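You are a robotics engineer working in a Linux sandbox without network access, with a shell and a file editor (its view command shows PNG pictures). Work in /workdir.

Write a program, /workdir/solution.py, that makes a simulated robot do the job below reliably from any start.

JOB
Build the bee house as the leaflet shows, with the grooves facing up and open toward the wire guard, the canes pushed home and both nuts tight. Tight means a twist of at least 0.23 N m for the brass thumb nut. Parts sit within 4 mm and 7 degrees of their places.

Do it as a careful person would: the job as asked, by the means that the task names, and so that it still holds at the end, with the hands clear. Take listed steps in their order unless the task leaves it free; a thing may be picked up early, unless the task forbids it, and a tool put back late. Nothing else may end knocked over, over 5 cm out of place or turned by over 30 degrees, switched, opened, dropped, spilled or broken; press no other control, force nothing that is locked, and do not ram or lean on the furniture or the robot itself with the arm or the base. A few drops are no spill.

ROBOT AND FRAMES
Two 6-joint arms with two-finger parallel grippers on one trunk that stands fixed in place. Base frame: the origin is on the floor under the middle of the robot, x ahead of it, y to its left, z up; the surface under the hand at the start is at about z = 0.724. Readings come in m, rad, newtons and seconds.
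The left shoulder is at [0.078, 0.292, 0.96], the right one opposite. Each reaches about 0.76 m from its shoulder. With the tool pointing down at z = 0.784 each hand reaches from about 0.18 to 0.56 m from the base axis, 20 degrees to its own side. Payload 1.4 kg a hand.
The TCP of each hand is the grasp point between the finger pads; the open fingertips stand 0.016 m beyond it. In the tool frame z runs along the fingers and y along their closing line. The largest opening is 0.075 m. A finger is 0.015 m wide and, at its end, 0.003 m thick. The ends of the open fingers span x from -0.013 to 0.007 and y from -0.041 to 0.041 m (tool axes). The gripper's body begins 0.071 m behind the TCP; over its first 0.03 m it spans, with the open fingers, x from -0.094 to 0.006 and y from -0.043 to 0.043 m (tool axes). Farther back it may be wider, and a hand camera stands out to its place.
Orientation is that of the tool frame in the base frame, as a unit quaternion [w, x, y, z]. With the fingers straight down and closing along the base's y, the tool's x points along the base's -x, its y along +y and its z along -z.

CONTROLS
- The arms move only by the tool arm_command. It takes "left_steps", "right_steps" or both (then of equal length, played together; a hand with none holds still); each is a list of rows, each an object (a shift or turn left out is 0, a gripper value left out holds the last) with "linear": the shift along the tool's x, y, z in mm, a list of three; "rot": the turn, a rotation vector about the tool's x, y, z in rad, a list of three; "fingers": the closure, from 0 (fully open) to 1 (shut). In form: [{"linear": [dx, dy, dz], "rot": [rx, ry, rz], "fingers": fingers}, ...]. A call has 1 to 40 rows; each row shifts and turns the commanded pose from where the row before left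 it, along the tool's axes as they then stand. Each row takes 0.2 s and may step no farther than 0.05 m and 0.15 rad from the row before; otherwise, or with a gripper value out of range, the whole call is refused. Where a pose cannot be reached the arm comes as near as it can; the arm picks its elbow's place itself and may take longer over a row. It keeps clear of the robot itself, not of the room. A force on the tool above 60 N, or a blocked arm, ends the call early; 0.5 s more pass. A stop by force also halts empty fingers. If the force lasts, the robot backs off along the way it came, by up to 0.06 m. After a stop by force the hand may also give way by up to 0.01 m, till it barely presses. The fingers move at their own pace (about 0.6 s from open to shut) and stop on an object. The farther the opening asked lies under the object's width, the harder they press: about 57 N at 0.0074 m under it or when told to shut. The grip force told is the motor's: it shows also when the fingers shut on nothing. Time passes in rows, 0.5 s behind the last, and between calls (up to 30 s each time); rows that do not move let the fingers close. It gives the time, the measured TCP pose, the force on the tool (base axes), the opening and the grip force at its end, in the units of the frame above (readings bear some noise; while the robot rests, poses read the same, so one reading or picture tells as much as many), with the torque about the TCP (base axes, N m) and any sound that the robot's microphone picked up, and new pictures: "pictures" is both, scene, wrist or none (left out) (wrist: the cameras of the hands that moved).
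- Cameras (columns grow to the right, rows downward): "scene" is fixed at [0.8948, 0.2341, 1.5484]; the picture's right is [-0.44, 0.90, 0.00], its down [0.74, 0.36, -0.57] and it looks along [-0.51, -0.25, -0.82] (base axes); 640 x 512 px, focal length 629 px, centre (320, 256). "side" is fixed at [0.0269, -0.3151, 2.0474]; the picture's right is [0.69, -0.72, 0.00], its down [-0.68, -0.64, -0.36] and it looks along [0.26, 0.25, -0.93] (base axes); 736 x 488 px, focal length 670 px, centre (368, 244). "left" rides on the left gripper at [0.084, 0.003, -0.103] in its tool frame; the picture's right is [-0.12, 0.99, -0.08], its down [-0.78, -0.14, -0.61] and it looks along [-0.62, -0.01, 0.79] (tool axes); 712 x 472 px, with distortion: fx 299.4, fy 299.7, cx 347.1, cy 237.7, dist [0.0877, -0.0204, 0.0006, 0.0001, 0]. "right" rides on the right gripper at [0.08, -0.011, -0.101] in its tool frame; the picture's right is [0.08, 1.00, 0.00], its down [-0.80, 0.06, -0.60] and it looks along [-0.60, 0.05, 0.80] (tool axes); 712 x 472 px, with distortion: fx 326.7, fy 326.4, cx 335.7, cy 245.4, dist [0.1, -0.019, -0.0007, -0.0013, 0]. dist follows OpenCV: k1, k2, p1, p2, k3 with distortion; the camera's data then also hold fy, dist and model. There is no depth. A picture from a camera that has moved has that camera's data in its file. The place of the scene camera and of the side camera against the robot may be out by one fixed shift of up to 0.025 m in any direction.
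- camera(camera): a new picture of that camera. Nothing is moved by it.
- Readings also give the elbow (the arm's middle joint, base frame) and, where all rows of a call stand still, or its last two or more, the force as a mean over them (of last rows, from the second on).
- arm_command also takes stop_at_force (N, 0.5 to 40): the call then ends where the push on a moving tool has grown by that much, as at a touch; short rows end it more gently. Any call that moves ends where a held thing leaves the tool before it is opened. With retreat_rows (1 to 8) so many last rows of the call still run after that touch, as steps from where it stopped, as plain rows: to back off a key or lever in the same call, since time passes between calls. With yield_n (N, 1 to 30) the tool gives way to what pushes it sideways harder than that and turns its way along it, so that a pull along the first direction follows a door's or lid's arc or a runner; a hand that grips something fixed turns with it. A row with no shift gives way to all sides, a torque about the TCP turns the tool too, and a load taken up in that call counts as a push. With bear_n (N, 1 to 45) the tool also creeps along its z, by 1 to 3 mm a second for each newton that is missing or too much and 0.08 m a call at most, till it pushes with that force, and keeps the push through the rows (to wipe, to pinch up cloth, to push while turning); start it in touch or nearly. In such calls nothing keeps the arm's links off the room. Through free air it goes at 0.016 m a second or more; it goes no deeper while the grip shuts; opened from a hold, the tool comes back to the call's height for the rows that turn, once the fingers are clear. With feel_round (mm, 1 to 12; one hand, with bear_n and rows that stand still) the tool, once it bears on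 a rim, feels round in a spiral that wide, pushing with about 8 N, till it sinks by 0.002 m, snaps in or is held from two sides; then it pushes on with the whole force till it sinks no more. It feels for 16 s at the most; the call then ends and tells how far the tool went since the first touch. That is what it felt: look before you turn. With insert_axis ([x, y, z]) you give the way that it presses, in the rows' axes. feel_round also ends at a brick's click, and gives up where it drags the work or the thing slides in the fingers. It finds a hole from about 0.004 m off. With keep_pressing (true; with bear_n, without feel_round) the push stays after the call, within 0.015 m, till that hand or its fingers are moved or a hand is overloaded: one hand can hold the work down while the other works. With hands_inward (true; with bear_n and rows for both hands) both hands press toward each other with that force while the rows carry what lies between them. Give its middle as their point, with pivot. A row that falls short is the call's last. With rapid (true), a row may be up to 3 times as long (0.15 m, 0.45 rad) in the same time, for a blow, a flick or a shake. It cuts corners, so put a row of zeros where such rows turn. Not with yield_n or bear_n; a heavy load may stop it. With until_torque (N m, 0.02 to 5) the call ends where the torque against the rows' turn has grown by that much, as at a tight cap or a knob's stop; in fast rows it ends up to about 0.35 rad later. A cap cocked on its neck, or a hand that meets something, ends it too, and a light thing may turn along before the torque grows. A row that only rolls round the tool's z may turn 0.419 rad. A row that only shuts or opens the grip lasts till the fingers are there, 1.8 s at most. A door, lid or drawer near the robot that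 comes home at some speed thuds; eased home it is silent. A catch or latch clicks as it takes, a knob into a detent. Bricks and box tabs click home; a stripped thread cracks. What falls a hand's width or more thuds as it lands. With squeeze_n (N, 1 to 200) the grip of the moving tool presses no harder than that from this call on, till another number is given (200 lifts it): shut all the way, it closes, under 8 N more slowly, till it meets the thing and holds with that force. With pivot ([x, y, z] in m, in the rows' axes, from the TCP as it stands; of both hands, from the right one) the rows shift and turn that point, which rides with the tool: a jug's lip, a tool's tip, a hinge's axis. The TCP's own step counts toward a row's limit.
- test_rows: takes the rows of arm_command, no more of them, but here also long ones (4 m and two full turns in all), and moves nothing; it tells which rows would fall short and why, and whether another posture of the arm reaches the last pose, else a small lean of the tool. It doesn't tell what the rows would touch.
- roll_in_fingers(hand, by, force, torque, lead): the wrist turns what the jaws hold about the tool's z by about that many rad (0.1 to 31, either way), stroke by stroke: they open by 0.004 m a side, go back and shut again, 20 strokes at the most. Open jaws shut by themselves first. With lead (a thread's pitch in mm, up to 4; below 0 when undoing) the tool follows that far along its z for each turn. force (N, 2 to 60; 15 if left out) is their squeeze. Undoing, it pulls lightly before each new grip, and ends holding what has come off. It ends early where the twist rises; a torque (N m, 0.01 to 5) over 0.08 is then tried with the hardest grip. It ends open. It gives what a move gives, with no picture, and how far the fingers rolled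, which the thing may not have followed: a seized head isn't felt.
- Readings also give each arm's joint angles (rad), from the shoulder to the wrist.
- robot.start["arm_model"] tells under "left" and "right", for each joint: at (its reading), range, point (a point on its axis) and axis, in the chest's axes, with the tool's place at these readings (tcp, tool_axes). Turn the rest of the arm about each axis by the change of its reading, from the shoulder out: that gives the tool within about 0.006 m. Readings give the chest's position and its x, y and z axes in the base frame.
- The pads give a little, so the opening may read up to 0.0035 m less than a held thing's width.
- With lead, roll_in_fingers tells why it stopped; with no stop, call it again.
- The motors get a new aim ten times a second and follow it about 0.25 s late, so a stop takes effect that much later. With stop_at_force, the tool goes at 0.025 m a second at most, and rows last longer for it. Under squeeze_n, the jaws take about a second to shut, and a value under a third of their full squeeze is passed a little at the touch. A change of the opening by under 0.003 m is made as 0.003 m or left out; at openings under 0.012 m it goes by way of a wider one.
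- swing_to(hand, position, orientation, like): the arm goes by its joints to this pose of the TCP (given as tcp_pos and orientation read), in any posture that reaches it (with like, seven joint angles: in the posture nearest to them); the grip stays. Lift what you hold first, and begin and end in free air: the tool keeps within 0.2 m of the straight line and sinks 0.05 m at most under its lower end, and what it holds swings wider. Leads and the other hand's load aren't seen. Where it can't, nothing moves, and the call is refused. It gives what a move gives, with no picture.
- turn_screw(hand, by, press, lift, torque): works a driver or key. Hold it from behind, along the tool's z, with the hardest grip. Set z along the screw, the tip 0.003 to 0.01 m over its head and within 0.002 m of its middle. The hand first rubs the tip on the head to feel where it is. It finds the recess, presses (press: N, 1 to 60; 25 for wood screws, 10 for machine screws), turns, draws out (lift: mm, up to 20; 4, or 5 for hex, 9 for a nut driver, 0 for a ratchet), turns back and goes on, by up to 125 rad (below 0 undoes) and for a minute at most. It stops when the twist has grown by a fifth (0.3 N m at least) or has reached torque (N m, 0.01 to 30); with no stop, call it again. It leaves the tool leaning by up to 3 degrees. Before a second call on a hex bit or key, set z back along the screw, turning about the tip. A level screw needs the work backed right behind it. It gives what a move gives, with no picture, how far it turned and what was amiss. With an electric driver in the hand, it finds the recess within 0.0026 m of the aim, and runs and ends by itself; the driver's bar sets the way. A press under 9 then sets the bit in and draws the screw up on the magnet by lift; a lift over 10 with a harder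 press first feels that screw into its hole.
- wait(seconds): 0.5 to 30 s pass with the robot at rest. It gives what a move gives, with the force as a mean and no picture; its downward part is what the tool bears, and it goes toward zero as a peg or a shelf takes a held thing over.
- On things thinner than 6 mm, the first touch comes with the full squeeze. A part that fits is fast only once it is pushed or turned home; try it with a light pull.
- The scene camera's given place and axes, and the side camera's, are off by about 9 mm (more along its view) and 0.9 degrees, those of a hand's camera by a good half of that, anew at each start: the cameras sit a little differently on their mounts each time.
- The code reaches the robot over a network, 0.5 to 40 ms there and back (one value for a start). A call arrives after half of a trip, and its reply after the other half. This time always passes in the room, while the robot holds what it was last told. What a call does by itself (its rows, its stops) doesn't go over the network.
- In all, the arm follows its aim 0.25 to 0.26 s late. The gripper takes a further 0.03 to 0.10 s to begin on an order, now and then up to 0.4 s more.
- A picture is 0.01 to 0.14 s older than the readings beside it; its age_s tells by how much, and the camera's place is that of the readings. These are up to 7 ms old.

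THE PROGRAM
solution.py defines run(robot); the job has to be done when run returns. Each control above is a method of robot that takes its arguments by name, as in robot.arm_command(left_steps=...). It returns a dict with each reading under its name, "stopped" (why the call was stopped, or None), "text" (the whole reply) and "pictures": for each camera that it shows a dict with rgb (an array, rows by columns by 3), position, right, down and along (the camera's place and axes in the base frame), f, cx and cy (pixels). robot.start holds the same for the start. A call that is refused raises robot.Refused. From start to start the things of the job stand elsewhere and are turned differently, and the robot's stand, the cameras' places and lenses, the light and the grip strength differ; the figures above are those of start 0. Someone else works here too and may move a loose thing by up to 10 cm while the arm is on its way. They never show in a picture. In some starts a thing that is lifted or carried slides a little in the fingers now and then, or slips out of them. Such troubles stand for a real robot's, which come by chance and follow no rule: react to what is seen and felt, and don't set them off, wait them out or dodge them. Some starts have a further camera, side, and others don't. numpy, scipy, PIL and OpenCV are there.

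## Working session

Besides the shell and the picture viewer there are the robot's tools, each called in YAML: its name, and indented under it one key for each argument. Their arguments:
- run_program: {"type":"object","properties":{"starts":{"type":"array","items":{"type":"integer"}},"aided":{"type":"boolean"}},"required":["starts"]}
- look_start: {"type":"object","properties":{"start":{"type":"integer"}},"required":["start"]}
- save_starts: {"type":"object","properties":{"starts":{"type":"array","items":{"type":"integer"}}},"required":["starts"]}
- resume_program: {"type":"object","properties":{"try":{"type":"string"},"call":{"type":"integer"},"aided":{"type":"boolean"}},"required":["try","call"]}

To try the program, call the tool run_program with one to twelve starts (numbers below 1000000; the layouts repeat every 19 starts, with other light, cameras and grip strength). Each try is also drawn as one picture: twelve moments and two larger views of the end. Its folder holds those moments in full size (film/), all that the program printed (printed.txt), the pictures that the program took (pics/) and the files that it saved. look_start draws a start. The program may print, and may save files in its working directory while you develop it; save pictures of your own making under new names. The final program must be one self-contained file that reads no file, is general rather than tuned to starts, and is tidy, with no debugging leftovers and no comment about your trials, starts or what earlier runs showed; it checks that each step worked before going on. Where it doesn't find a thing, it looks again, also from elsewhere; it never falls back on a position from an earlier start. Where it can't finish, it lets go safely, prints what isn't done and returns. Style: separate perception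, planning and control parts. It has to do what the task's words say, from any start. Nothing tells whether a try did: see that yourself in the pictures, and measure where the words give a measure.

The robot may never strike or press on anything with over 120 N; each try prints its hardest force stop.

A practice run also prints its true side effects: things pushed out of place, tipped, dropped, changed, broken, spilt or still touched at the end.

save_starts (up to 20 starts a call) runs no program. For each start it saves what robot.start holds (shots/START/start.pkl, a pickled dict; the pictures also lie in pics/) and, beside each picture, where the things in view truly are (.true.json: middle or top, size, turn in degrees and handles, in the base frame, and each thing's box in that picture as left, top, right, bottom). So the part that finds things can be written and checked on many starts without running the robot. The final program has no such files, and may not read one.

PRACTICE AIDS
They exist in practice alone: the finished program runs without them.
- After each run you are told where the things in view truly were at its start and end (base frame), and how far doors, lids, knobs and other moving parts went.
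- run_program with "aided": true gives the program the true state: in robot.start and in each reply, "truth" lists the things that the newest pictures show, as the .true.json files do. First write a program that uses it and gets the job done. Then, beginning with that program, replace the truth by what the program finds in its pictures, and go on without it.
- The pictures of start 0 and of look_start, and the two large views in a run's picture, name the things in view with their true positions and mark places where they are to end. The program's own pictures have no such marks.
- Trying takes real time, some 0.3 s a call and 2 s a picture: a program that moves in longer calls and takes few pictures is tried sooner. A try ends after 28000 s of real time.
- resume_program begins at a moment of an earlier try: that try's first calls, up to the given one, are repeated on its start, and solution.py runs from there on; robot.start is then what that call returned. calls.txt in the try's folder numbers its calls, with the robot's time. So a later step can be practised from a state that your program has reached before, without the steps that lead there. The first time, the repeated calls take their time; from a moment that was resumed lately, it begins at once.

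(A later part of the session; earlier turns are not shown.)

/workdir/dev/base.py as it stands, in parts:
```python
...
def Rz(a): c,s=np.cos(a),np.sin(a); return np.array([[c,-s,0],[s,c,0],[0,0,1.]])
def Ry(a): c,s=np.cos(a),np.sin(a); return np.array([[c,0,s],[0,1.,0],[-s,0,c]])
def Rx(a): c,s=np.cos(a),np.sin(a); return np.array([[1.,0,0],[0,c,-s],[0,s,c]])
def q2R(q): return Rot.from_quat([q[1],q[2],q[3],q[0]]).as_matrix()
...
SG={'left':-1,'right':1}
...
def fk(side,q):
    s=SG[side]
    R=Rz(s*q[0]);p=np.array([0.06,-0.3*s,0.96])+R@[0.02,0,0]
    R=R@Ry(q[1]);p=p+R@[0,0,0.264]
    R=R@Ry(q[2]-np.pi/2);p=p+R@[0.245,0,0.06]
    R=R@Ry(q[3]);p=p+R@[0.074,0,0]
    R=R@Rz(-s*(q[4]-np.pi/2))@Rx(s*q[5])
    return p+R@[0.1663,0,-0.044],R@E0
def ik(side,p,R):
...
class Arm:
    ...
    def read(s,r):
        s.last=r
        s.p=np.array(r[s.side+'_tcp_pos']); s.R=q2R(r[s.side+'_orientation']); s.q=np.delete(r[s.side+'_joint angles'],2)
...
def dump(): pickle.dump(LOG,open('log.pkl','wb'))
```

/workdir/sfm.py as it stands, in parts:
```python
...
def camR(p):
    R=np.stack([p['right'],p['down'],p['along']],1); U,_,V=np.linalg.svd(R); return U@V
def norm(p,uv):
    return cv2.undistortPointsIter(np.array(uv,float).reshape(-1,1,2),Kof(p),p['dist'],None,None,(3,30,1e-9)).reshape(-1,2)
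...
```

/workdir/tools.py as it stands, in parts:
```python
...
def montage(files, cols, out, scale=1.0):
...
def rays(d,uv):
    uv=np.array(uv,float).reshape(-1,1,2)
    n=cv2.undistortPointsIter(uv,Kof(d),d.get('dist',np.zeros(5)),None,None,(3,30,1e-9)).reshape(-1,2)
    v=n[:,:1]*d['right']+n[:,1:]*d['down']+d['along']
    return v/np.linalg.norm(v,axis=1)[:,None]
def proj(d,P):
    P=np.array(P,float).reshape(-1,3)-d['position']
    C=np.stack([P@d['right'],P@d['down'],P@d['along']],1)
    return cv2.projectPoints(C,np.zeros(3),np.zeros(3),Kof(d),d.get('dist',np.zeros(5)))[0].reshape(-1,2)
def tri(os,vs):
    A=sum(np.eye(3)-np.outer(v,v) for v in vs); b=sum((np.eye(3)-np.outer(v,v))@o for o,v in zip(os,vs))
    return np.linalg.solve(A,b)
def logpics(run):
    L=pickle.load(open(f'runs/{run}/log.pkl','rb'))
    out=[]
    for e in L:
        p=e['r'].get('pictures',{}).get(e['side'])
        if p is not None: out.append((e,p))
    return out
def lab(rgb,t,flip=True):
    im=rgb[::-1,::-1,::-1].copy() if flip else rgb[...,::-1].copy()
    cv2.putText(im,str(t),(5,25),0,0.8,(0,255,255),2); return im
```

```bash
cd /workdir; cat > fitkin.py <<'E'
import sys
from sfm import *
from scipy.optimize import least_squares
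exec(open('dev/base.py').read())
run=sys.argv[1]
P=logpics(run);S=pickle.load(open(f'tmp/sfm_{run}.pkl','rb'))
def frames(side,q):
    s=SG[side];o=[];a=[]
    p=np.array([0.06,-0.3*s,0.96]);o.append(p);a.append(np.array([0,0,s*1.]))
    R=Rz(s*q[0]);p=p+R@[0.02,0,0];o.append(p);a.append(R[:,1])
    R=R@Ry(q[1]);p=p+R@[0,0,0.264];o.append(p);a.append(R[:,1])
    R=R@Ry(q[2]-np.pi/2);p=p+R@[0.245,0,0.06];o.append(p);a.append(R[:,1])
    R=R@Ry(q[3]);p=p+R@[0.074,0,0];o.append(p);a.append(-s*R[:,2])
    R=R@Rz(-s*(q[4]-np.pi/2));o.append(p);a.append(s*R[:,0]);R=R@Rx(s*q[5])
    return np.array(o),np.array(a),R
def grav(side,q):
    o,a,R=frames(side,q)
    ms=[(1,1.47,(o[1]+o[2])/2),(2,0.98,(o[2]+o[3])/2),(3,0.47,(o[3]+o[4])/2+0*o[0]),(4,0.4,o[4]+R@[0.02,0,0]),(5,0.6,o[4]+R@[0.07,0,-0.005])]
    return np.array([sum(a[j]@np.cross(c-o[j],[0,0,-9.81*m]) for k,m,c in ms if k>=j) for j in range(6)])
D=[]
prev={}
for i,(e,p) in enumerate(P):
    sd=e['side'];r=e['r'];tp=np.array(r[sd+'_tcp_pos']);tR=q2R(r[sd+'_orientation'])
    q=ik(sd,tp,tR);qr=np.delete(r[sd+'_joint angles'],2)
    d=dict(i=i,side=sd,q=q,qr=qr,qc=ik(sd,e['cp'],e['cR']),g=grav(sd,q),mt=tR.T@(p['position']-tp),mR=tR.T@camR(p),dirn=np.sign(q-prev.get(sd,q)))
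    prev[sd]=q
    if S['cnt'][i]>45: D.append(d)
M={sd:(np.mean([d['mt'] for d in D if d['side']==sd],0),Rot.from_matrix([d['mR'] for d in D if d['side']==sd]).mean().as_matrix()) for sd in SG}
for sd in SG: print(sd,'mount spread',np.std([d['mt'] for d in D if d['side']==sd],0)*1000,M[sd][0])
def res(x,use):
    out=[];W=Rot.from_rotvec(x[:3]).as_matrix()
    for d in D:
        y=x[7:].reshape(2,-1)[int(d['side']=='right')]
        dq=y[:6]+use[0]*y[12:18]*d['g']+use[1]*y[18:24]*d['dirn']+use[2]*(y[24:30]*np.sin(d['q'])+y[30:36]*np.cos(d['q']))+use[3]*y[36:42]*np.tanh(d['g']/0.03)
        p,R=fk(d['side'],d['q']+dq);mt,mR=M[d['side']]
        c=p+R@(mt+y[6:9]);cR=R@mR@Rot.from_rotvec(y[9:12]).as_matrix()
        out.append(np.r_[(W@S['T'][d['i']]*(1+x[6])+x[3:6]-c)*1000,Rot.from_matrix(W@S['R'][d['i']]@cR.T).as_rotvec()*200])
    return np.array(out)
sig=np.r_[[.1]*7,np.tile([.03]*6+[.004]*3+[.007]*3+[.01]*6+[.005]*6+[.01]*12+[.005]*6,2)]
for use in [(0,0,0,0),(1,0,0,0),(1,1,0,0),(1,0,0,1),(1,1,1,1)]:
    s=least_squares(lambda x:np.r_[res(x,use).ravel(),0.4*x/sig],np.zeros(len(sig)),loss='soft_l1',x_scale=sig)
    r=res(s.x,use);print('==',use,'rms',np.sqrt((r**2).mean(0)).round(2),'med',np.median(np.abs(r),0).round(2));print(s.x[:7])
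    for y in s.x[7:].reshape(2,-1): print((y.reshape(-1,6)*1000).round(1)[np.abs(y.reshape(-1,6)).max(1)>1e-5])
    if use==(1,1,0,0): pickle.dump(s.x,open(f'tmp/kin_{run}.pkl','wb'))
for d,x in zip(D,r): print(d['i'],S['cnt'][d['i']],x.round(1),d['g'].round(2))
E
time python3 fitkin.py 005_start0
```

```text
left mount spread [0.1917 0.1654 0.2193] [ 0.084   0.0032 -0.1031]
right mount spread [0.1677 0.1905 0.1764] [ 0.0802 -0.0098 -0.1011]
== (0, 0, 0, 0) rms [2.24 0.93 0.64 0.57 0.89 0.46] med [0.56 0.67 0.44 0.38 0.76 0.34]
[-0.0085  0.0682 -0.02   -0.0738 -0.0072  0.0251  0.0039]
[[  4.8  15.3  -6.3  39.8 -24.5  23.9]
 [ -5.8   3.3  -0.   -5.8  -6.9 -10. ]]
[[-20.   12.4  -4.1  84.6   9.4  35.2]
 [  7.4  -5.3  -1.8   0.5   0.3   4.5]]
== (1, 0, 0, 0) rms [2.28 0.8  0.58 0.47 0.44 0.47] med [0.52 0.49 0.37 0.36 0.22 0.37]
[-0.009   0.0672 -0.0202 -0.0731 -0.008   0.0258  0.0009]
[[  6.4   5.7  -7.   35.9 -24.9  25.5]
 [ -5.5   2.8   2.   -6.9  -6.6  -9.7]
 [  0.    0.4   1.6  10.4  15.5   0.1]]
[[-18.6  -0.7  -8.6  84.3  10.1  37. ]
 [  7.6  -5.2   0.8  -1.1   0.2   4.5]
 [  0.    0.8   1.9  16.2  28.4   0.1]]
== (1, 1, 0, 0) rms [2.08 0.69 0.51 0.48 0.43 0.33] med [0.51 0.43 0.32 0.3  0.23 0.22]
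[-0.0093  0.0678 -0.0195 -0.0734 -0.0076  0.0268  0.001 ]
[[  3.9   6.4  -7.3  35.7 -25.1  23.9]
 [ -5.2   2.9   1.2  -6.   -6.8  -9.8]
 [  0.    0.5   1.4  10.6  12.    0.1]
 [ -1.8  -0.9  -1.5  -0.4  -0.6  -1.4]]
[[-16.8  -0.3  -7.1  85.4  10.4  37.7]
 [  7.2  -4.9  -0.1  -1.2   0.4   4.7]
 [  0.    1.    1.   18.2  31.4  -0.3]
 [ -2.2  -1.   -0.1   1.1  -0.1  -1.1]]
== (1, 0, 0, 1) rms [2.28 0.8  0.57 0.44 0.44 0.47] med [0.49 0.58 0.28 0.29 0.24 0.37]
[-0.009   0.0672 -0.0202 -0.073  -0.0079  0.0255  0.001 ]
[[  6.2   6.4  -6.5  36.8 -24.9  25.3]
 [ -5.5   2.7   2.3  -7.7  -6.6  -9.8]
 [ -0.    0.4   1.5   8.   -0.6   0.1]
 [  0.    0.2  -0.2   0.9   2.8   0.6]]
[[-18.6  -0.1  -7.8  83.9  10.2  37. ]
 [  7.7  -5.1   0.9  -0.8   0.3   4.6]
 [ -0.    0.8   1.8  12.8   5.1   0.1]
 [  0.   -0.   -0.2   1.    2.4   0.9]]
== (1, 1, 1, 1) rms [1.87 0.59 0.47 0.41 0.37 0.36] med [0.35 0.41 0.32 0.26 0.2  0.21]
[-0.0074  0.0677 -0.017  -0.072  -0.007   0.0299 -0.0037]
[[ -5.6  -8.7   3.   35.4 -17.6  25.2]
 [ -5.4   1.8   1.9  -7.5  -6.1  -8.6]
 [ -0.    1.6   1.8   4.8   0.5   0. ]
 [ -1.7  -0.7  -1.1  -0.4  -0.3  -0.9]
 [  3.5  -9.9  -4.5  -5.5  -6.8  -0.2]
 [  9.1   7.4   6.3   5.6   2.    1.6]
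 [ -0.   -0.2   0.1  -0.1   2.2   0.3]]
[[-10.   26.9  10.9  78.3   3.1  36.9]
 [  6.9  -4.9   0.3  -1.7   0.5   4.7]
 [  0.   -2.5   3.7  -0.8   2.9  -0. ]
 [ -1.9  -0.6   0.5   0.3  -0.   -0.8]
 [ -7.1   6.9 -26.4  -6.5   5.6  -1.9]
 [ -2.7  -0.8  13.1  13.7   5.7   1.3]
 [ -0.    0.7   0.3   0.8   2.4  -0.3]]
0 254 [-0.2  0.7  1.1 -0.   0.3  0.7] [ 0.    8.73  4.81 -0.02  0.01  0.  ]
1 248 [ 0.4 -0.2  0.5 -0.2  0.4  0.2] [ 0.    7.59  4.76 -0.04  0.01  0.  ]
2 241 [ 0.2 -0.3  0.  -0.4 -0.1 -0. ] [ 0.    7.15  4.74 -0.04 -0.    0.  ]
3 151 [-0.1  0.1  0.4 -0.  -0.  -0.8] [0.   7.3  4.87 0.19 0.02 0.  ]
4 134 [ 0.2 -0.4 -0.5 -0.3  0.3 -0.4] [ 0.    8.06  4.84  0.17 -0.03 -0.  ]
5 131 [-5.3 -0.  -0.9 -0.1 -0.5 -0.4] [ 0.   11.52  4.83 -0.02  0.   -0.  ]
6 162 [-3.2  1.4 -0.9 -0.3 -0.   0.2] [ 0.   11.41  5.05  0.2  -0.01 -0.  ]
7 97 [ 0.5 -0.1 -0.  -0.   0.1  0.3] [ 0.   10.13  4.75 -0.03 -0.02 -0.  ]
8 51 [-0.3 -0.7 -0.1  0.3 -0.9  0.1] [ 0.    9.52  4.71 -0.01 -0.03 -0.  ]
9 56 [-0.1 -0.1  0.1  0.2 -0.5  0.8] [ 0.    8.75  4.82  0.06  0.14 -0.  ]
10 147 [ 0.  -0.4 -0.1  0.2  0.1  0.2] [ 0.    8.17  5.08  0.39  0.07 -0.  ]
11 105 [ 1.1  0.5 -0.5 -0.   0.3 -0.6] [ 0.    9.55  4.79 -0.01  0.03 -0.  ]
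12 79 [-0.5  0.2 -0.9 -0.2 -0.2 -0.6] [ 0.    8.07  4.69 -0.01  0.03  0.  ]
13 193 [ 0.3 -0.1  0.7 -0.1  0.1  0. ] [ 0.    9.31  4.96  0.12 -0.04 -0.  ]
14 239 [ 0.2 -0.   0.3 -0.2  0.   0.1] [ 0.   11.26  5.25  0.4  -0.06 -0.  ]
15 238 [-10.2   1.   -0.3   0.4  -0.2  -0.4] [ 0.   12.41  5.17  0.41 -0.06 -0.  ]
16 173 [-4.3  0.6 -0.5  0.1 -0.3  0.4] [ 0.   11.73  5.16  0.33  0.    0.  ]
17 121 [-5.2  0.1  0.7  0.2 -0.   0.4] [ 0.   11.78  5.1   0.29  0.05  0.  ]
19 156 [ 0.1  0.4  0.   0.6 -0.5  0.1] [ 0.   11.11  5.41  0.57 -0.   -0.  ]
20 229 [ 0.3  0.1 -0.   0.2  0.7  0.1] [ 0.    9.81  5.24  0.49  0.1  -0.01]
21 231 [ 0.8  0.   0.9  0.5 -0.1 -0. ] [ 0.   10.79  4.91  0.06 -0.16  0.01]
22 209 [ 0.2 -0.4 -0.1  0.2  0.1  0.1] [ 0.    8.51  5.03  0.44 -0.11  0.  ]
23 139 [ 0.4 -0.6 -0.3 -0.1 -0.1 -0.3] [ 0.    8.64  4.62  0.46 -0.1  -0.  ]
24 80 [-0.4 -0.8  0.   0.6 -0.1 -0.1] [ 0.    8.    4.22  0.62 -0.14  0.  ]
25 80 [-0.2 -0.5 -0.3 -0.1 -0.2 -0.1] [ 0.    8.27  3.97 -0.02  0.01 -0.  ]
26 48 [ 0.7 -0.6  0.7  0.9  0.   0. ] [ 0.    6.96  3.74  0.35 -0.08  0.  ]
28 85 [ 0.3 -1.2 -0.2 -0.3  0.4 -0.6] [ 0.    8.31  3.64 -0.08  0.02 -0.  ]
30 114 [ 0.3 -0.  -0.4  0.1 -0.   0.1] [ 0.    8.71  3.96 -0.08  0.01 -0.  ]
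34 58 [0.6 0.1 0.6 0.7 0.4 0.5] [ 0.    7.33  3.43 -0.08 -0.    0.  ]
40 59 [-0.3 -0.6 -0.3  0.5  0.1  0.7] [ 0.   10.78  4.5  -0.07  0.02 -0.  ]
42 74 [-0.  -0.3 -0.   0.2 -0.   0.4] [ 0.   11.3   4.86  0.11 -0.03 -0.  ]
43 181 [ 0.7 -0.2  0.   0.3 -0.1  0.3] [ 0.    9.93  4.75 -0.09  0.03  0.  ]
44 204 [ 0.5 -0.5  0.4 -0.3  0.2 -0. ] [ 0.    6.5   4.72 -0.09  0.    0.  ]
45 86 [ 0.3  1.   0.1 -0.8  0.3 -0.8] [ 0.    6.54  4.78 -0.07 -0.03  0.  ]
46 1449 [ 0.7  0.3  0.2 -0.   0.3  0. ] [ 0.    7.2   4.76 -0.03 -0.    0.  ]
47 1726 [ 0.8  0.2  0.6 -0.1  0.2 -0.2] [ 0.    7.79  4.79 -0.02  0.01 -0.  ]
48 1206 [-0.2 -0.3  0.3 -0.3 -0.2 -0.6] [ 0.    8.59  4.81 -0.02  0.02 -0.  ]
49 598 [-0.7 -0.4 -0.1 -0.2 -0.3 -0.2] [ 0.   10.61  4.81 -0.02  0.02 -0.  ]
50 549 [-0.3  0.7 -0.   0.1  0.4  0. ] [ 0.   11.25  4.83 -0.02  0.02 -0.  ]
51 239 [-0.2  0.   0.2 -0.3 -0.  -0.1] [ 0.   12.03  5.15  0.31 -0.04 -0.  ]
52 175 [ 0.   0.9 -0.5 -0.1  0.4 -0. ] [ 0.   11.21  5.1   0.51 -0.07 -0.  ]
53 135 [-0.1  0.  -0.2  0.6 -0.1 -0.3] [ 0.   11.47  5.03  0.21  0.01  0.  ]
54 85 [ 0.5  0.2  0.3 -0.4  0.3  0.5] [ 0.   10.88  4.96  0.21 -0.12  0.  ]
55 725 [ 0.3 -0.8  0.4  0.7 -0.1 -0.3] [ 0.   11.31  5.02  0.22 -0.01 -0.  ]
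56 1378 [ 0.9  0.6 -0.4 -0.  -0.6  0.5] [ 0.   12.06  4.82 -0.02 -0.    0.  ]
57 688 [ 1.3 -0.9  0.6 -0.7 -0.1  0.2] [ 0.   11.04  4.79  0.34 -0.    0.  ]
58 415 [ 0.2 -0.8 -0.1 -0.8  0.2 -0.2] [0.   8.96 4.39 0.67 0.   0.  ]
61 1512 [-0.1 -0.  -0.2 -0.3  0.1  0.3] [ 0.    8.73  4.2  -0.04  0.   -0.  ]
62 368 [-0.4  0.4  0.2 -0.7  0.1  0.2] [0.   6.29 3.6  0.66 0.01 0.  ]
63 304 [ 0.4 -0.5 -0.1 -0.7 -0.  -0.1] [0.   4.32 3.3  0.66 0.01 0.  ]
64 1161 [-0.1  0.5  0.1  0.  -0.1 -0.1] [ 0.    6.97  3.43 -0.02  0.   -0.  ]
66 296 [-0.9  0.4  0.1  0.3 -0.9  0.1] [ 0.    8.33  3.74 -0.02  0.    0.  ]
74 260 [ 0.2  1.7 -1.   0.4 -0.3  0.6] [ 0.   10.11  5.14  0.32 -0.1  -0.  ]
75 181 [-0.4  0.1 -0.5 -0.5 -1.2 -0.2] [ 0.   11.41  5.47  0.63 -0.08  0.  ]
76 140 [-1.  -0.6  0.5  1.  -0.4 -0.1] [ 0.   11.47  5.39  0.54  0.06  0.  ]
77 61 [-0.5  1.3 -1.1  0.1 -1.  -0.4] [ 0.   11.69  5.1   0.28  0.11  0.  ]
78 1492 [ 0.1  0.5  0.3  0.4  0.4 -0.1] [ 0.    7.23  4.81 -0.02  0.01  0.  ]
real	0m30.960s
user	0m37.330s
sys	0m0.173s
```

```bash
cd /workdir; cat > tmp/t.py <<'E'
from sfm import *
exec(open('dev/base.py').read())
P=logpics('005_start0')
for i,(e,p) in enumerate(P[:25]):
    sd=e['side'];r=e['r'];tp=np.array(r[sd+'_tcp_pos']);tR=q2R(r[sd+'_orientation'])
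    q=ik(sd,tp,tR);qr=np.delete(r[sd+'_joint angles'],2)
    print(i,e['cp'],((tp-e['cp'])*1000).round(1),((fk(sd,qr)[0]-tp)*1000).round(1),qr,p['age_s'],r['clock'],r[sd+'_force'],r['stopped'])
E
python3 tmp/t.py
```

```text
0 [ 0.36 -0.1   0.93] [-1.2  0.6 -0.4] [0.  0.1 0.5] [0.531 0.496 1.401 1.243 1.573 0.527] 0.049 3.1 [-3.3, -1.1, -1.2] None
1 [ 0.36 -0.2   0.93] [ 0.5 -0.1 -0.3] [0.1 0.1 0.1] [0.284 0.351 1.611 1.185 1.574 0.284] 0.027 4.2 [3.4, 1.7, 0.8] None
2 [ 0.36 -0.3   0.93] [ 0.5 -0.6 -1.2] [-0.1  0.1  0.2] [0.002 0.295 1.689 1.161 1.578 0.002] 0.028 5.4 [1.4, 1.1, 0.2] None
3 [ 0.4 -0.3  0.9] [ 0.6 -0.4  0.8] [-0.1 -0.1  0.3] [ 0.021  0.3    1.778  0.908  1.492 -0.492] 0.028 6.7 [-2.3, -1.5, -0.6] None
4 [ 0.42 -0.24  0.89] [ 0.5 -0.2  0.7] [ 0.2 -0.2 -0.2] [0.136 0.4   1.684 0.915 1.669 0.649] 0.035 8.9 [0.5, 0.4, 0.4] None
5 [ 0.5  -0.24  0.88] [-0.1  0.6  2.8] [ 0.1 -0.2  0.1] [0.124 0.946 0.829 1.36  1.571 0.127] 0.036 10.2 [-4.8, -0.8, -0.4] None
6 [ 0.53 -0.24  0.88] [-0.8  1.2 -2.3] [ 0.3 -0.6  0.3] [0.124 0.878 0.958 1.134 1.592 0.127] 0.048 11.2 [4.2, 1.3, 0.1] None
7 [ 0.47 -0.26  0.88] [-0.1  0.4 -2.4] [0.1 0.5 0.3] [ 0.18   0.71   1.269  1.169  1.569 -0.864] 0.045 13.3 [2.0, 0.3, 0.9] None
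8 [ 0.47 -0.26  0.88] [-0.3 -0.7 -2.4] [ 0.7 -0.   0.6] [ 0.201  0.621  1.415  1.108  1.573 -1.367] 0.022 14.7 [-3.0, -1.1, -0.5] None
9 [ 0.45 -0.22  0.9 ] [-0.3  1.1 -1.9] [-0.1 -0.4 -0.4] [ 0.166  0.497  1.51   1.086  1.227 -1.396] 0.033 15.8 [-2.6, 0.7, -0.9] None
10 [ 0.45 -0.22  0.9 ] [ 0.2  0.4 -2.2] [-0.  -0.5 -0.2] [ 0.18   0.386  1.686  0.766  1.395 -0.489] 0.031 17.8 [2.2, 0.0, -1.4] None
11 [ 0.45 -0.2   0.9 ] [-0.8  0.9  1. ] [ 0.3  0.  -0.3] [0.159 0.616 1.332 1.19  1.569 1.028] 0.034 20.7 [-2.1, -0.9, -1.0] None
12 [ 0.42 -0.2   0.9 ] [-0.6  0.3 -1.4] [-0.3  0.3 -0.5] [0.154 0.421 1.641 1.084 1.569 1.55 ] 0.044 22.1 [3.4, 0.2, 1.6] None
13 [ 0.42 -0.1   0.92] [-0.4  0.2  0.3] [-0.1  0.   0.4] [0.476 0.555 1.33  1.157 1.712 1.   ] 0.042 24.0 [-3.8, -1.4, -2.1] None
14 [ 0.5  -0.06  0.89] [ 0.8 -0.4  2.5] [-0.1  0.6  0. ] [0.513 0.82  1.014 0.998 1.738 0.496] 0.029 25.4 [-5.3, -3.2, -1.0] None
15 [ 0.54 -0.06  0.89] [0.  3.4 3.4] [-0.2  0.1 -0.7] [0.483 1.072 0.548 1.201 1.73  0.457] 0.031 26.3 [3.1, 2.1, 1.2] None
16 [ 0.5  -0.06  0.9 ] [-0.3 -0.6 -2.8] [-0.3 -0.2 -0.1] [ 0.499  0.923  0.803  1.159  1.567 -0.019] 0.018 27.6 [3.6, 2.6, 2.3] None
17 [ 0.5  -0.06  0.9 ] [ 0.7 -0.8  0.7] [ 0.5 -0.   0.2] [ 0.497  0.944  0.747  1.223  1.438 -0.532] 0.018 29.1 [-6.7, -2.9, -2.0] None
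18 [ 0.47 -0.06  0.9 ] [-0.6  1.  -1.8] [ 0.2 -0.2 -0.2] [ 0.504  0.768  1.073  1.129  1.271 -1.033] 0.018 30.4 [4.8, 1.9, 0.3] None
19 [ 0.5  -0.03  0.9 ] [1.1 0.4 2.7] [0.1 0.1 0.7] [0.552 0.759 1.101 0.836 1.585 0.03 ] 0.024 32.8 [4.2, 2.7, 1.1] None
20 [ 0.46 -0.06  0.9 ] [ 0.4  1.7 -2.2] [-0.3  0.   0.2] [0.431 0.588 1.426 0.747 1.381 0.51 ] 0.034 34.3 [3.3, 0.2, -0.7] None
21 [ 0.43 -0.06  0.9 ] [-0.3 -0.3  2. ] [ 0.3 -0.3  0. ] [0.654 0.794 1.028 1.258 1.932 0.613] 0.02 35.9 [-2.1, -2.5, -0.6] None
22 [ 0.4  -0.06  0.88] [ 0.5  1.8 -0.8] [ 0.1  0.  -0. ] [0.663 0.435 1.703 0.661 1.836 0.616] 0.021 37.0 [4.4, 2.9, 0.1] None
23 [ 0.4  -0.06  0.82] [-0.1  0.5  2.9] [-0.1 -0.4 -0.5] [0.661 0.51  1.84  0.436 1.836 0.616] 0.033 38.0 [-0.1, 1.1, -0.1] None
24 [ 0.4  -0.07  0.8 ] [-0.5  0.  -1. ] [-0.4  0.1 -0.1] [0.688 0.475 2.07  0.105 1.943 0.593] 0.046 38.9 [2.5, 2.4, -1.4] None
```

```bash
cd /workdir; cat > tmp/t.py <<'E'
from sfm import *
exec(open('dev/base.py').read())
run='005_start0'
P=logpics(run);S=pickle.load(open(f'tmp/sfm_{run}.pkl','rb'));x=pickle.load(open(f'tmp/kin_{run}.pkl','rb'))
W=Rot.from_rotvec(x[:3]).as_matrix()
T=S['T']@W.T*(1+x[6])+x[3:6];X=S['Xall']@W.T*(1+x[6])+x[3:6]
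for i in (4,5,6,7,14,15,16,17,19,56):
    e=S['e'][S['ci']==i];pts=X[S['pi'][S['ci']==i]]
    print(i,T[i],P[i][1]['position'],(T[i]-P[i][1]['position'])*1000,np.median(e),len(e),np.sqrt(np.diag(S['cov'])[6*i:6*i+3])*1000,np.percentile(np.linalg.norm(pts-T[i],axis=1),[5,50,95]))
m=(np.abs(X[:,2]-0.724)<0.006)&(X[:,0]>0.2)&(X[:,0]<0.9)
A=np.c_[X[m,:2]-[0.45,0],np.ones(m.sum())];c=np.linalg.lstsq(A,X[m,2])[0];print(c,m.sum(),np.median(np.abs(A@c-X[m,2])))
E
python3 tmp/t.py
```

```text
4 [ 0.3144 -0.2051  0.9814] [ 0.3315 -0.2014  0.9765] [-17.0946  -3.6624   4.9306] 0.2745013820081243 158 [1.751  1.7663 1.7716] [0.2631 0.3328 0.4538]
5 [ 0.3952 -0.2558  0.9911] [ 0.4191 -0.2492  0.9834] [-23.9409  -6.5586   7.7256] 0.24300783610073967 156 [1.7677 1.7945 1.8102] [0.2889 0.3072 0.5219]
6 [ 0.409  -0.2557  0.9683] [ 0.4327 -0.2483  0.9636] [-23.7099  -7.4056   4.6604] 0.17219059974965661 176 [1.746 1.776 1.8  ] [0.2663 0.3557 0.5064]
7 [ 0.4231 -0.3498  0.9846] [ 0.4386 -0.3337  0.9792] [-15.512  -16.0723   5.4109] 0.19706204018712797 114 [1.8404 1.8737 1.9185] [0.261  0.2819 0.4499]
14 [ 0.3742 -0.0836  0.961 ] [ 0.3906 -0.0695  0.9599] [-16.4355 -14.1105   1.1282] 0.2473127276518578 270 [1.6523 1.6467 1.6472] [0.2649 0.3388 0.6724]
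15 [ 0.4014 -0.079   0.9589] [ 0.4294 -0.0667  0.9597] [-27.9951 -12.2905  -0.8074] 0.18969618285084455 265 [1.6413 1.6379 1.6336] [0.2694 0.3109 0.6302]
16 [ 0.394  -0.1372  0.9768] [ 0.4148 -0.1203  0.9743] [-20.816  -16.9406   2.486 ] 0.22104202225839661 195 [1.6885 1.6946 1.6927] [0.2615 0.3154 0.4975]
17 [ 0.4366 -0.1753  0.9802] [ 0.4571 -0.1552  0.9778] [-20.5064 -20.1254   2.4176] 0.17846900862793896 131 [1.7045 1.7243 1.7274] [0.2679 0.2867 0.4616]
19 [ 0.3892 -0.1145  0.9593] [ 0.4052 -0.0957  0.9596] [-15.9791 -18.7564  -0.3255] 0.26051001363085646 176 [1.6617 1.6651 1.663 ] [0.2532 0.3028 0.5444]
56 [0.4377 0.3013 0.9328] [0.4366 0.3045 0.934 ] [ 1.1272 -3.2304 -1.1834] 0.09040134427542884 1402 [1.6369 1.476  1.4962] [0.3768 1.3699 1.8641]
[-0.0117 -0.0034  0.7251] 791 0.0007075025965765924
```

```bash
cd /workdir; cat > tmp/t.py <<'E'
from sfm import *
exec(open('dev/base.py').read())
P=logpics('005_start0')
for i,(e,p) in enumerate(P):
    sd=e['side'];r=e['r'];qr=np.delete(r[sd+'_joint angles'],2)
    if qr[1]>0.78: print(i,sd,e['cp'],qr,r['chest position'],r['chest axes'][0],r[sd+'_elbow'])
ims=[lab(P[i][1]['rgb'],i) for i in (14,15,5,6)]
montage(ims,2,'tmp/a.png',1.2)
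E
python3 tmp/t.py
```

```text
5 right [ 0.5  -0.24  0.88] [0.124 0.946 0.829 1.36  1.571 0.127] [-0.0001, -0.0, 0.96] [1.0, 0.0, 0.0] [0.2919, -0.271, 1.1139]
6 right [ 0.53 -0.24  0.88] [0.124 0.878 0.958 1.134 1.592 0.127] [-0.0001, -0.0, 0.96] [1.0, 0.0, 0.0] [0.2819, -0.272, 1.1281]
14 right [ 0.5  -0.06  0.89] [0.513 0.82  1.014 0.998 1.738 0.496] [-0.0001, -0.0, 0.96] [1.0, 0.0, 0.0] [0.246, -0.1959, 1.14]
15 right [ 0.54 -0.06  0.89] [0.483 1.072 0.548 1.201 1.73  0.457] [-0.0001, -0.0, 0.96] [1.0, 0.0, 0.0] [0.2831, -0.1828, 1.0868]
16 right [ 0.5  -0.06  0.9 ] [ 0.499  0.923  0.803  1.159  1.567 -0.019] [-0.0001, -0.0, 0.96] [1.0, 0.0, 0.0] [0.2629, -0.1901, 1.119]
17 right [ 0.5  -0.06  0.9 ] [ 0.497  0.944  0.747  1.223  1.438 -0.532] [-0.0001, -0.0, 0.96] [1.0, 0.0, 0.0] [0.2648, -0.1891, 1.1149]
21 right [ 0.43 -0.06  0.9 ] [0.654 0.794 1.028 1.258 1.932 0.613] [-0.0001, -0.0, 0.96] [1.0, 0.0, 0.0] [0.2249, -0.1729, 1.145]
40 right [ 0.32 -0.01  0.81] [0.754 0.864 1.283 1.025 1.538 0.229] [-0.0001, -0.0, 0.96] [1.0, 0.0, 0.0] [0.2211, -0.1491, 1.1311]
42 right [0.33 0.06 0.83] [0.846 0.895 1.117 1.037 1.672 0.845] [-0.0001, -0.0, 0.96] [1.0, 0.0, 0.0] [0.21, -0.1308, 1.125]
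50 left [0.45 0.1  0.88] [0.428 0.892 0.935 1.312 1.56  0.429] [-0.0001, -0.0, 0.96] [1.0, 0.0, 0.0] [0.265, 0.2062, 1.1261]
51 left [0.53 0.1  0.85] [0.401 0.984 0.866 1.047 1.67  0.394] [-0.0001, -0.0, 0.96] [1.0, 0.0, 0.0] [0.2809, 0.2059, 1.1062]
52 left [0.53 0.1  0.82] [0.422 0.834 1.307 0.599 1.744 0.387] [-0.0001, -0.0, 0.96] [1.0, 0.0, 0.0] [0.257, 0.2113, 1.1371]
53 left [0.5  0.12 0.85] [ 0.396  0.897  1.028  1.044  1.524 -0.298] [-0.0001, -0.0, 0.96] [1.0, 0.0, 0.0] [0.2689, 0.213, 1.125]
54 left [0.5  0.12 0.85] [0.414 0.803 1.211 0.967 1.88  1.084] [-0.0001, -0.0, 0.96] [1.0, 0.0, 0.0] [0.2519, 0.2159, 1.143]
55 left [0.52 0.2  0.85] [0.206 0.867 1.082 1.014 1.607 0.204] [-0.0001, -0.0, 0.96] [1.0, 0.0, 0.0] [0.277, 0.2549, 1.1311]
56 left [0.52 0.3  0.83] [-0.002  1.072  0.796  1.267  1.571 -0.003] [-0.0001, -0.0, 0.96] [1.0, 0.0, 0.0] [0.3119, 0.301, 1.0859]
57 left [0.53 0.3  0.79] [ 0.     0.859  1.36   0.654  1.573 -0.003] [-0.0001, -0.0, 0.96] [1.0, 0.0, 0.0] [0.2802, 0.3003, 1.133]
59 left [0.5 0.3 0.8] [-0.03   0.791  1.424  0.857  1.738  1.185] [-0.0001, -0.0, 0.96] [1.0, 0.0, 0.0] [0.2679, 0.3061, 1.1459]
60 left [0.5 0.3 0.8] [ 0.024  0.798  1.422  0.852  1.41  -1.185] [-0.0001, -0.0, 0.96] [1.0, 0.0, 0.0] [0.2691, 0.2949, 1.144]
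75 left [ 0.47 -0.05  0.9 ] [0.738 0.803 1.047 0.798 1.77  0.34 ] [-0.0001, -0.0, 0.96] [1.0, 0.0, 0.0] [0.2149, 0.1589, 1.144]
76 left [ 0.47 -0.03  0.9 ] [ 0.656  0.829  0.981  0.915  1.412 -0.353] [-0.0001, -0.0, 0.96] [1.0, 0.0, 0.0] [0.2299, 0.169, 1.138]
77 left [0.47 0.   0.9 ] [ 0.609  0.923  0.78   1.22   1.292 -0.929] [-0.0001, -0.0, 0.96] [1.0, 0.0, 0.0] [0.2491, 0.168, 1.1192]
```

View /workdir/tmp/a.png

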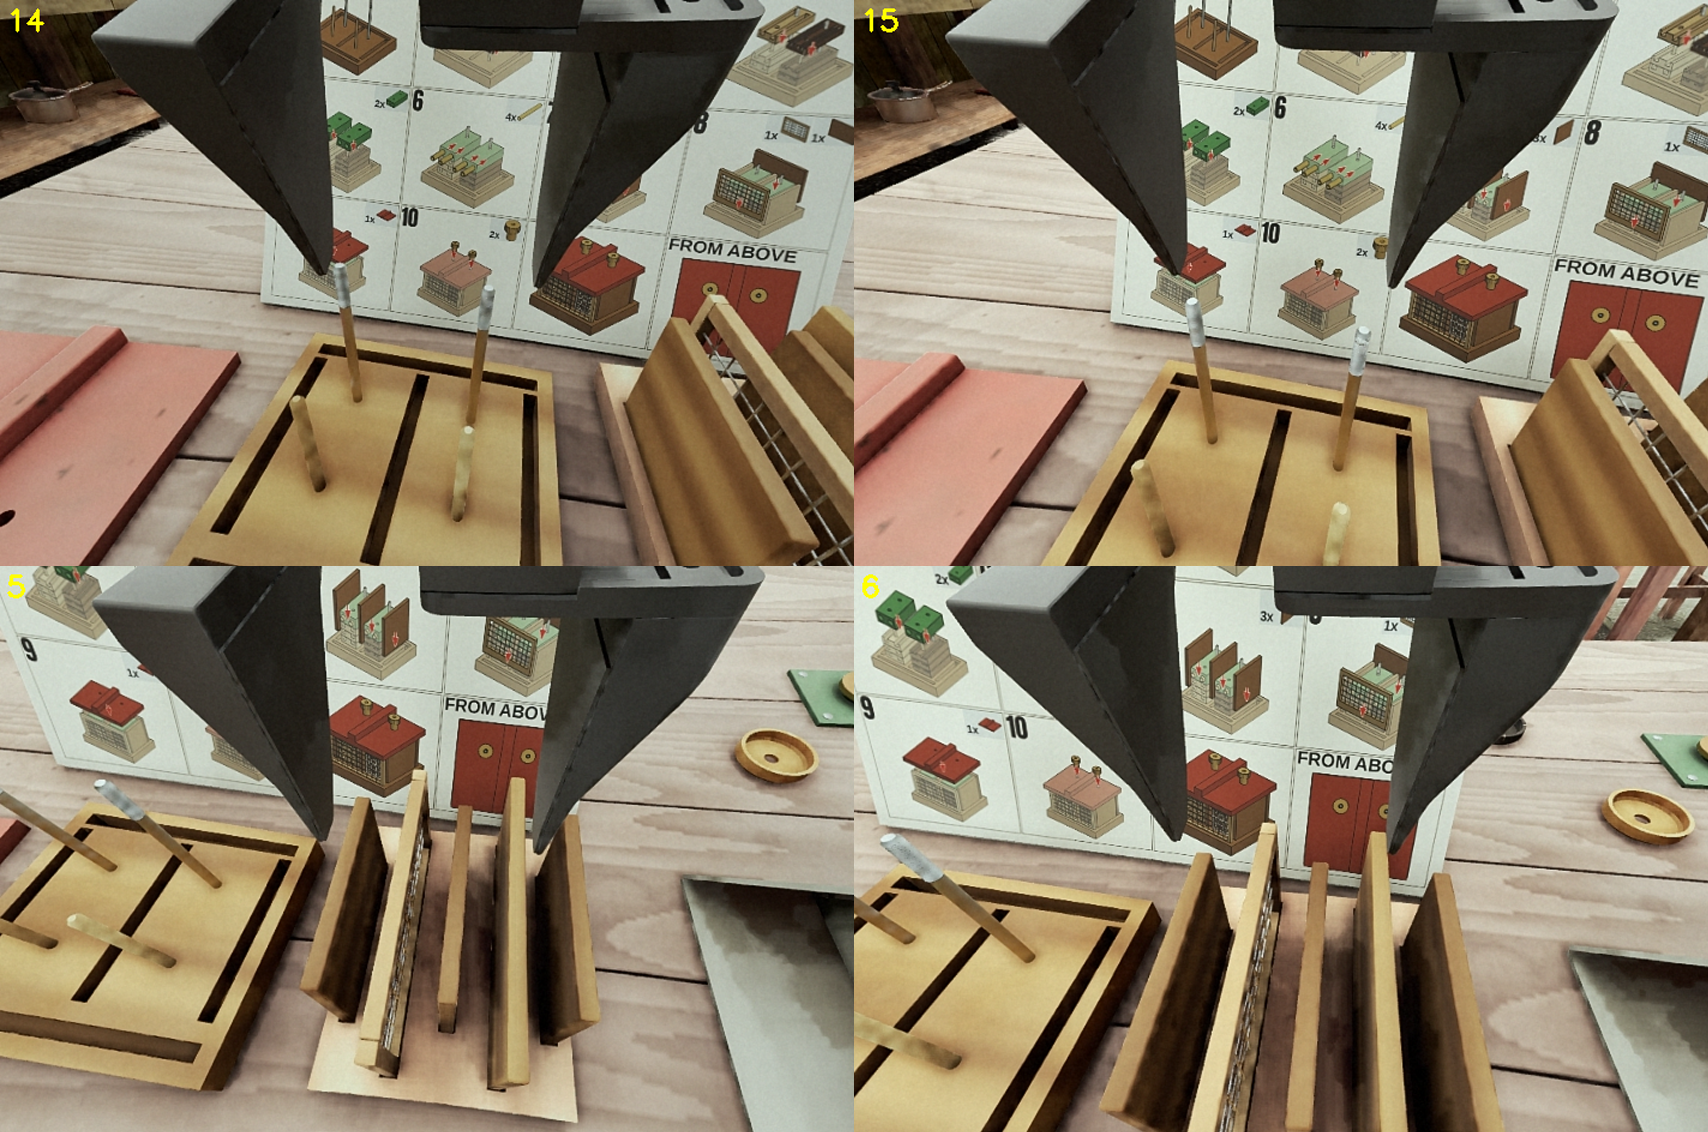

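```bash
cd /workdir; cat > anchor.py <<'E'
import sys
from sfm import *
from scipy.optimize import least_squares
exec(open('dev/base.py').read())
def truth(s):
    things={}
    for f in glob.glob(f'shots/{s}/pics/*.true.json'):
        for t in json.load(open(f))['things']: things[(t['name'],tuple(t['centre']))]=t
    return list(things.values())
def setpose(p,T,R):
    p=dict(p);p['position']=T;p['right'],p['down'],p['along']=R.T;return p
def ortho(p,c,yaw,w,h,res=0.00025,ax=None):
    u,v=np.meshgrid((np.arange(int(w/res))+.5)*res-w/2,(np.arange(int(h/res))+.5)*res-h/2)
    R=Rz(np.radians(yaw)) if ax is None else ax
    X=c+u[...,None]*R[:,0]-v[...,None]*R[:,1]
    uv=proj(p,X).reshape(u.shape+(2,)).astype(np.float32)
    return cv2.remap(p['rgb'][...,::-1],uv,None,cv2.INTER_CUBIC)
def holes(p):
    g=cv2.cvtColor(p['rgb'],cv2.COLOR_RGB2GRAY).astype(np.float32)
    bg=cv2.morphologyEx(g,cv2.MORPH_CLOSE,cv2.getStructuringElement(cv2.MORPH_ELLIPSE,(25,25)))
    cs,_=cv2.findContours((g<0.55*bg).astype(np.uint8),cv2.RETR_LIST,cv2.CHAIN_APPROX_NONE);o=[]
    for c in cs:
        if 15<len(c)<120:
            e=cv2.fitEllipse(c);a=cv2.contourArea(c)
            if abs(a/(np.pi/4*e[1][0]*e[1][1])-1)<0.1 and e[1][0]>0.35*e[1][1]: o.append(e[0])
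    return np.array(o).reshape(-1,2)
if __name__=='__main__':
    run=sys.argv[1];st=int(run.split('start')[1])
    P=logpics(run);S=pickle.load(open(f'tmp/sfm_{run}.pkl','rb'));x=pickle.load(open(f'tmp/kin_{run}.pkl','rb'))
    W=Rot.from_rotvec(x[:3]).as_matrix()
    T=S['T']@W.T*(1+x[6])+x[3:6];X=S['X']@W.T*(1+x[6])+x[3:6];R=W@S['R']
    pics=[setpose(p,T[i],R[i]) for i,(e,p) in enumerate(P)]
    H=[holes(p) for p in pics]
    A=[];B=[]
    for t in truth(st):
        if 'tray' not in t['name'] and 'block' not in t['name']: continue
        hs=[]
        for sg in (-1,1):
            h=np.array(t['centre'])+Rz(np.radians(t['yaw']))@[0,sg*0.025,t['size'][2]/2]
            for tol in (0.016,0.008,0.003,0.0015):
                os_,vs=[],[]
                for i,p in enumerate(pics):
                    if S['cnt'][i]<45 or not len(H[i]): continue
                    v=rays(p,H[i]);d=np.linalg.norm(np.cross(v,h-T[i]),axis=1)
                    if d.min()<tol: os_.append(T[i]);vs.append(v[d.argmin()])
                if len(vs)<3: break
                h=tri(os_,vs)
            else: hs.append(h)
        if len(hs)==2:
            print(t['name'],t['centre'],t['yaw'],np.mean(hs,0),np.linalg.norm(hs[0]-hs[1]),hs[0][2]-hs[1][2]);A.append(np.mean(hs,0));B.append(np.array(t['centre'])+[0,0,t['size'][2]/2]);z0=t['foot_top_z'][0]
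    A=np.array(A);B=np.array(B)
    m=(np.abs(X[:,2]-z0)<0.008)&(X[:,0]>0.2)&(X[:,0]<0.9)
    def f(y):
        W=Rot.from_rotvec(y[:3]).as_matrix();g=lambda Z:Z@W.T*(1+y[6])+y[3:6]
        return np.r_[(g(A)-B).ravel()/0.0005,(g(X[m])[:,2]-z0)/0.0005]
    y=least_squares(f,np.zeros(7),loss='cauchy').x;print(y,(f(y)[:A.size]*.5).reshape(-1,3).round(1),np.median(np.abs(f(y)[A.size:]))*.5)
    W=Rot.from_rotvec(y[:3]).as_matrix();T=T@W.T*(1+y[6])+y[3:6];R=W@R
    pickle.dump([dict(setpose(p,T[i],R[i]),cnt=S['cnt'][i],e=e,read=p) for i,(e,p) in enumerate(P)],open(f'tmp/true_{run}.pkl','wb'))
    for i,(e,p) in enumerate(P):
        if S['cnt'][i]<45: continue
        sd=e['side'];r=e['r'];tp=np.array(r[sd+'_tcp_pos']);dR=R[i]@camR(p).T
        print(i,sd[0],np.delete(r[sd+'_joint angles'],2),'tcp err',((T[i]+dR@(tp-p['position'])-tp)*1000).round(1),'rot',np.degrees(Rot.from_matrix(dR).as_rotvec()).round(1))
E
python3 anchor.py 005_start0
```

```text
Traceback (most recent call last):
  File "/workdir/anchor.py", line 33, in <module>
    H=[holes(p) for p in pics]
       ~~~~~^^^
  File "/workdir/anchor.py", line 25, in holes
    if abs(a/(np.pi/4*e[1][0]*e[1][1])-1)<0.1 and e[1][0]>0.35*e[1][1]: o.append(e[0])
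           ~^^~~~~~~~~~~~~~~~~~~~~~~~~
ZeroDivisionError: float division by zero
```

```bash
cd /workdir; sed -i 's|(np.pi/4\*e\[1\]\[0\]\*e\[1\]\[1\])|(np.pi/4*e[1][0]*e[1][1]+1e-9)|' anchor.py; python3 anchor.py 005_start0
```

```text
pale nest tray [0.316, 0.156, 0.732] 76.0 [0.3038 0.1517 0.7415] 0.05003747119315075 -0.0004691702483018423
dark nest tray [0.363, 0.223, 0.732] 82.0 [0.352  0.2181 0.7411] 0.049982313790376626 -0.0005966665301838647
dark nest tray [0.315, -0.006, 0.732] 48.0 [ 0.2993 -0.0105  0.7424] 0.049983808744095394 -0.0001741073119974068
cane block [0.325, 0.085, 0.736] -110.0 [0.3118 0.0808 0.7501] 0.050024816892443494 0.0006520322519962818
[ 0.0041 -0.0128  0.0199  0.026   0.0018 -0.0038 -0.0039] [[ 0.1 -0.3 -0.7]
 [-0.2 -0.1 -0.3]
 [-0.2  0.2 -0.5]
 [ 0.4  0.3 -0.3]] 0.5783208359829706
0 r [0.531 0.496 1.401 1.243 1.573 0.527] tcp err [ -5.2 -13.   -1.3] rot [-2.8  3.4 -2. ]
1 r [0.284 0.351 1.611 1.185 1.574 0.284] tcp err [-6.8 -8.9 -0.9] rot [-1.8  4.1 -2.1]
2 r [0.002 0.295 1.689 1.161 1.578 0.002] tcp err [-7.  -3.7 -1. ] rot [-0.4  4.3 -2.1]
3 r [ 0.021  0.3    1.778  0.908  1.492 -0.492] tcp err [-6.4 -7.7 -4.9] rot [-0.1  4.8 -2.5]
4 r [0.136 0.4   1.684 0.915 1.669 0.649] tcp err [-9.  -3.3 -5.4] rot [-0.6  4.3 -2.3]
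5 r [0.124 0.946 0.829 1.36  1.571 0.127] tcp err [-14.8  -5.   -2. ] rot [-1.   4.4 -2.2]
6 r [0.124 0.878 0.958 1.134 1.592 0.127] tcp err [-13.9  -5.1  -6.7] rot [-0.6  4.8 -2.2]
7 r [ 0.18   0.71   1.269  1.169  1.569 -0.864] tcp err [ -2.1 -11.9  -2. ] rot [-1.2  4.5 -2.3]
8 r [ 0.201  0.621  1.415  1.108  1.573 -1.367] tcp err [  2.  -12.4  -3.3] rot [-1.2  4.3 -2.3]
9 r [ 0.166  0.497  1.51   1.086  1.227 -1.396] tcp err [  0.4 -10.4  -7.1] rot [-1.4  5.3 -1.8]
10 r [ 0.18   0.386  1.686  0.766  1.395 -0.489] tcp err [ -5.7 -11.7  -9.8] rot [-0.7  5.2 -2.2]
11 r [0.159 0.616 1.332 1.19  1.569 1.028] tcp err [-7.4  0.6 -2.8] rot [-1.3  4.1 -2. ]
12 r [0.154 0.421 1.641 1.084 1.569 1.55 ] tcp err [-6.   3.1 -5.5] rot [-1.5  4.2 -1.9]
13 r [0.476 0.555 1.33  1.157 1.712 1.   ] tcp err [ -7.  -10.3  -5. ] rot [-2.2  3.5 -2.3]
14 r [0.513 0.82  1.014 0.998 1.738 0.496] tcp err [ -7.1 -15.4  -9.5] rot [-2.   3.8 -2.3]
15 r [0.483 1.072 0.548 1.201 1.73  0.457] tcp err [-19.4 -12.9 -12.1] rot [-2.   4.4 -2.2]
16 r [ 0.499  0.923  0.803  1.159  1.567 -0.019] tcp err [-10.  -17.8  -9.3] rot [-2.4  4.3 -2.3]
17 r [ 0.497  0.944  0.747  1.223  1.438 -0.532] tcp err [ -8.3 -18.6  -8.1] rot [-2.7  4.7 -2.2]
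19 r [0.552 0.759 1.101 0.836 1.585 0.03 ] tcp err [ -3.8 -18.8 -13. ] rot [-2.1  4.4 -2.2]
20 r [0.431 0.588 1.426 0.747 1.381 0.51 ] tcp err [ -7.3 -11.5 -12.1] rot [-2.   4.8 -2.1]
21 r [0.654 0.794 1.028 1.258 1.932 0.613] tcp err [ -3.9 -17.2  -2.6] rot [-2.5  2.8 -2. ]
22 r [0.663 0.435 1.703 0.661 1.836 0.616] tcp err [ -3.8 -17.7 -11.2] rot [-2.4  3.4 -2.1]
23 r [0.661 0.51  1.84  0.436 1.836 0.616] tcp err [ -3.7 -17.2 -10.6] rot [-2.3  3.3 -2.1]
24 r [0.688 0.475 2.07  0.105 1.943 0.593] tcp err [ -2.4 -18.5 -14.6] rot [-2.1  3.5 -2.1]
25 r [0.55  0.548 1.866 0.721 1.573 0.548] tcp err [ -3.8 -14.8  -0.7] rot [-2.9  3.1 -2.2]
26 r [0.641 0.401 2.208 0.257 1.775 0.616] tcp err [ -3.1 -17.6  -8.5] rot [-2.4  3.5 -2.2]
28 r [0.281 0.6   1.906 0.674 1.557 0.281] tcp err [-4.9 -9.9  0.8] rot [-1.9  4.  -2.3]
30 r [0.267 0.614 1.782 0.785 1.559 0.264] tcp err [-5.5 -8.1  1.1] rot [-1.7  3.9 -2. ]
34 r [-0.258  0.492  2.079  0.609  1.581  0.115] tcp err [-5.4  6.2  1.1] rot [ 1.1  4.4 -1.7]
40 r [0.754 0.864 1.283 1.025 1.538 0.229] tcp err [  1.4 -22.4   0.4] rot [-3.6  2.7 -2.2]
42 r [0.846 0.895 1.117 1.037 1.672 0.845] tcp err [ -1.  -21.4  -5.1] rot [-3.7  2.4 -2.3]
43 r [0.618 0.679 1.147 1.367 1.55  0.62 ] tcp err [ -3.8 -15.2  -1.4] rot [-3.3  3.  -2.1]
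44 r [0.005 0.22  1.716 1.253 1.571 0.005] tcp err [-6.5 -3.6 -0.4] rot [-0.5  4.2 -2.1]
45 r [-0.579  0.218  1.583  1.377  1.595 -0.578] tcp err [-2.5  7.8 -2.6] rot [ 2.3  3.8 -2.1]
46 l [-0.148  0.3    1.672  1.168  1.571 -0.152] tcp err [ 5.  -0.9 -3.9] rot [-2.3  1.3  2.5]
47 l [0.134 0.375 1.571 1.19  1.566 0.129] tcp err [ 4.6  2.1 -3.9] rot [-1.5  1.7  2.5]
48 l [0.386 0.476 1.428 1.234 1.562 0.384] tcp err [ 5.4  4.1 -4.4] rot [-0.8  1.9  2.4]
49 l [0.574 0.778 0.935 1.421 1.559 0.571] tcp err [ 6.8  6.6 -5.3] rot [-0.1  1.9  2.4]
50 l [0.428 0.892 0.935 1.312 1.56  0.429] tcp err [ 5.4  5.9 -4.8] rot [-0.5  2.1  2.5]
51 l [0.401 0.984 0.866 1.047 1.67  0.394] tcp err [ 4.   6.1 -6. ] rot [-1.1  2.3  1.8]
52 l [0.422 0.834 1.307 0.599 1.744 0.387] tcp err [ 5.1  8.7 -7.5] rot [-1.2  2.4  1.6]
53 l [ 0.396  0.897  1.028  1.044  1.524 -0.298] tcp err [ 3.   2.4 -5.9] rot [-0.8  2.8  2. ]
54 l [0.414 0.803 1.211 0.967 1.88  1.084] tcp err [ 3.9 11.6 -5.4] rot [-0.8  1.7  2. ]
55 l [0.206 0.867 1.082 1.014 1.607 0.204] tcp err [ 3.9  3.4 -4.6] rot [-1.4  2.1  2.1]
56 l [-0.002  1.072  0.796  1.267  1.571 -0.003] tcp err [ 4.8  2.4 -4. ] rot [-1.9  1.6  2.6]
57 l [ 0.     0.859  1.36   0.654  1.573 -0.003] tcp err [ 4.7  2.4 -3.9] rot [-2.4  1.9  2.1]
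58 l [-0.002  0.588  1.918  0.115  1.569 -0.003] tcp err [ 3.6  0.4 -5. ] rot [-2.7  2.1  1.2]
61 l [-0.024  0.581  1.738  0.826  1.569 -0.03 ] tcp err [ 4.8 -0.2 -3.2] rot [-2.   1.6  2.4]
62 l [-0.033  0.332  2.4   -0.11   1.557 -0.03 ] tcp err [ 3.9  0.7 -4.2] rot [-2.8  1.8  1.4]
63 l [-0.049  0.126  2.681 -0.182  1.552 -0.04 ] tcp err [ 4.9 -1.6 -4.6] rot [-2.8  1.8  1.2]
64 l [-0.035  0.445  2.147  0.546  1.567 -0.033] tcp err [ 5.3  0.5 -2.4] rot [-2.   1.3  2.5]
66 l [0.234 0.592 1.901 0.648 1.576 0.099] tcp err [ 4.9  3.3 -2.7] rot [-1.2  1.5  2.7]
74 l [0.827 0.646 1.272 0.974 1.826 0.791] tcp err [ 7.9 11.6 -8.3] rot [0.2 2.  1.8]
75 l [0.738 0.803 1.047 0.798 1.77  0.34 ] tcp err [ 6.1  7.6 -9.5] rot [-0.2  2.5  1.1]
76 l [ 0.656  0.829  0.981  0.915  1.412 -0.353] tcp err [ 2.6  3.5 -8. ] rot [0.4 3.3 1.5]
77 l [ 0.609  0.923  0.78   1.22   1.292 -0.929] tcp err [-0.1  3.5 -7.6] rot [0.4 3.5 1.8]
78 l [0.291 0.298 1.606 1.234 1.573 0.288] tcp err [ 4.9  2.9 -4.4] rot [-1.   1.9  2.3]
```

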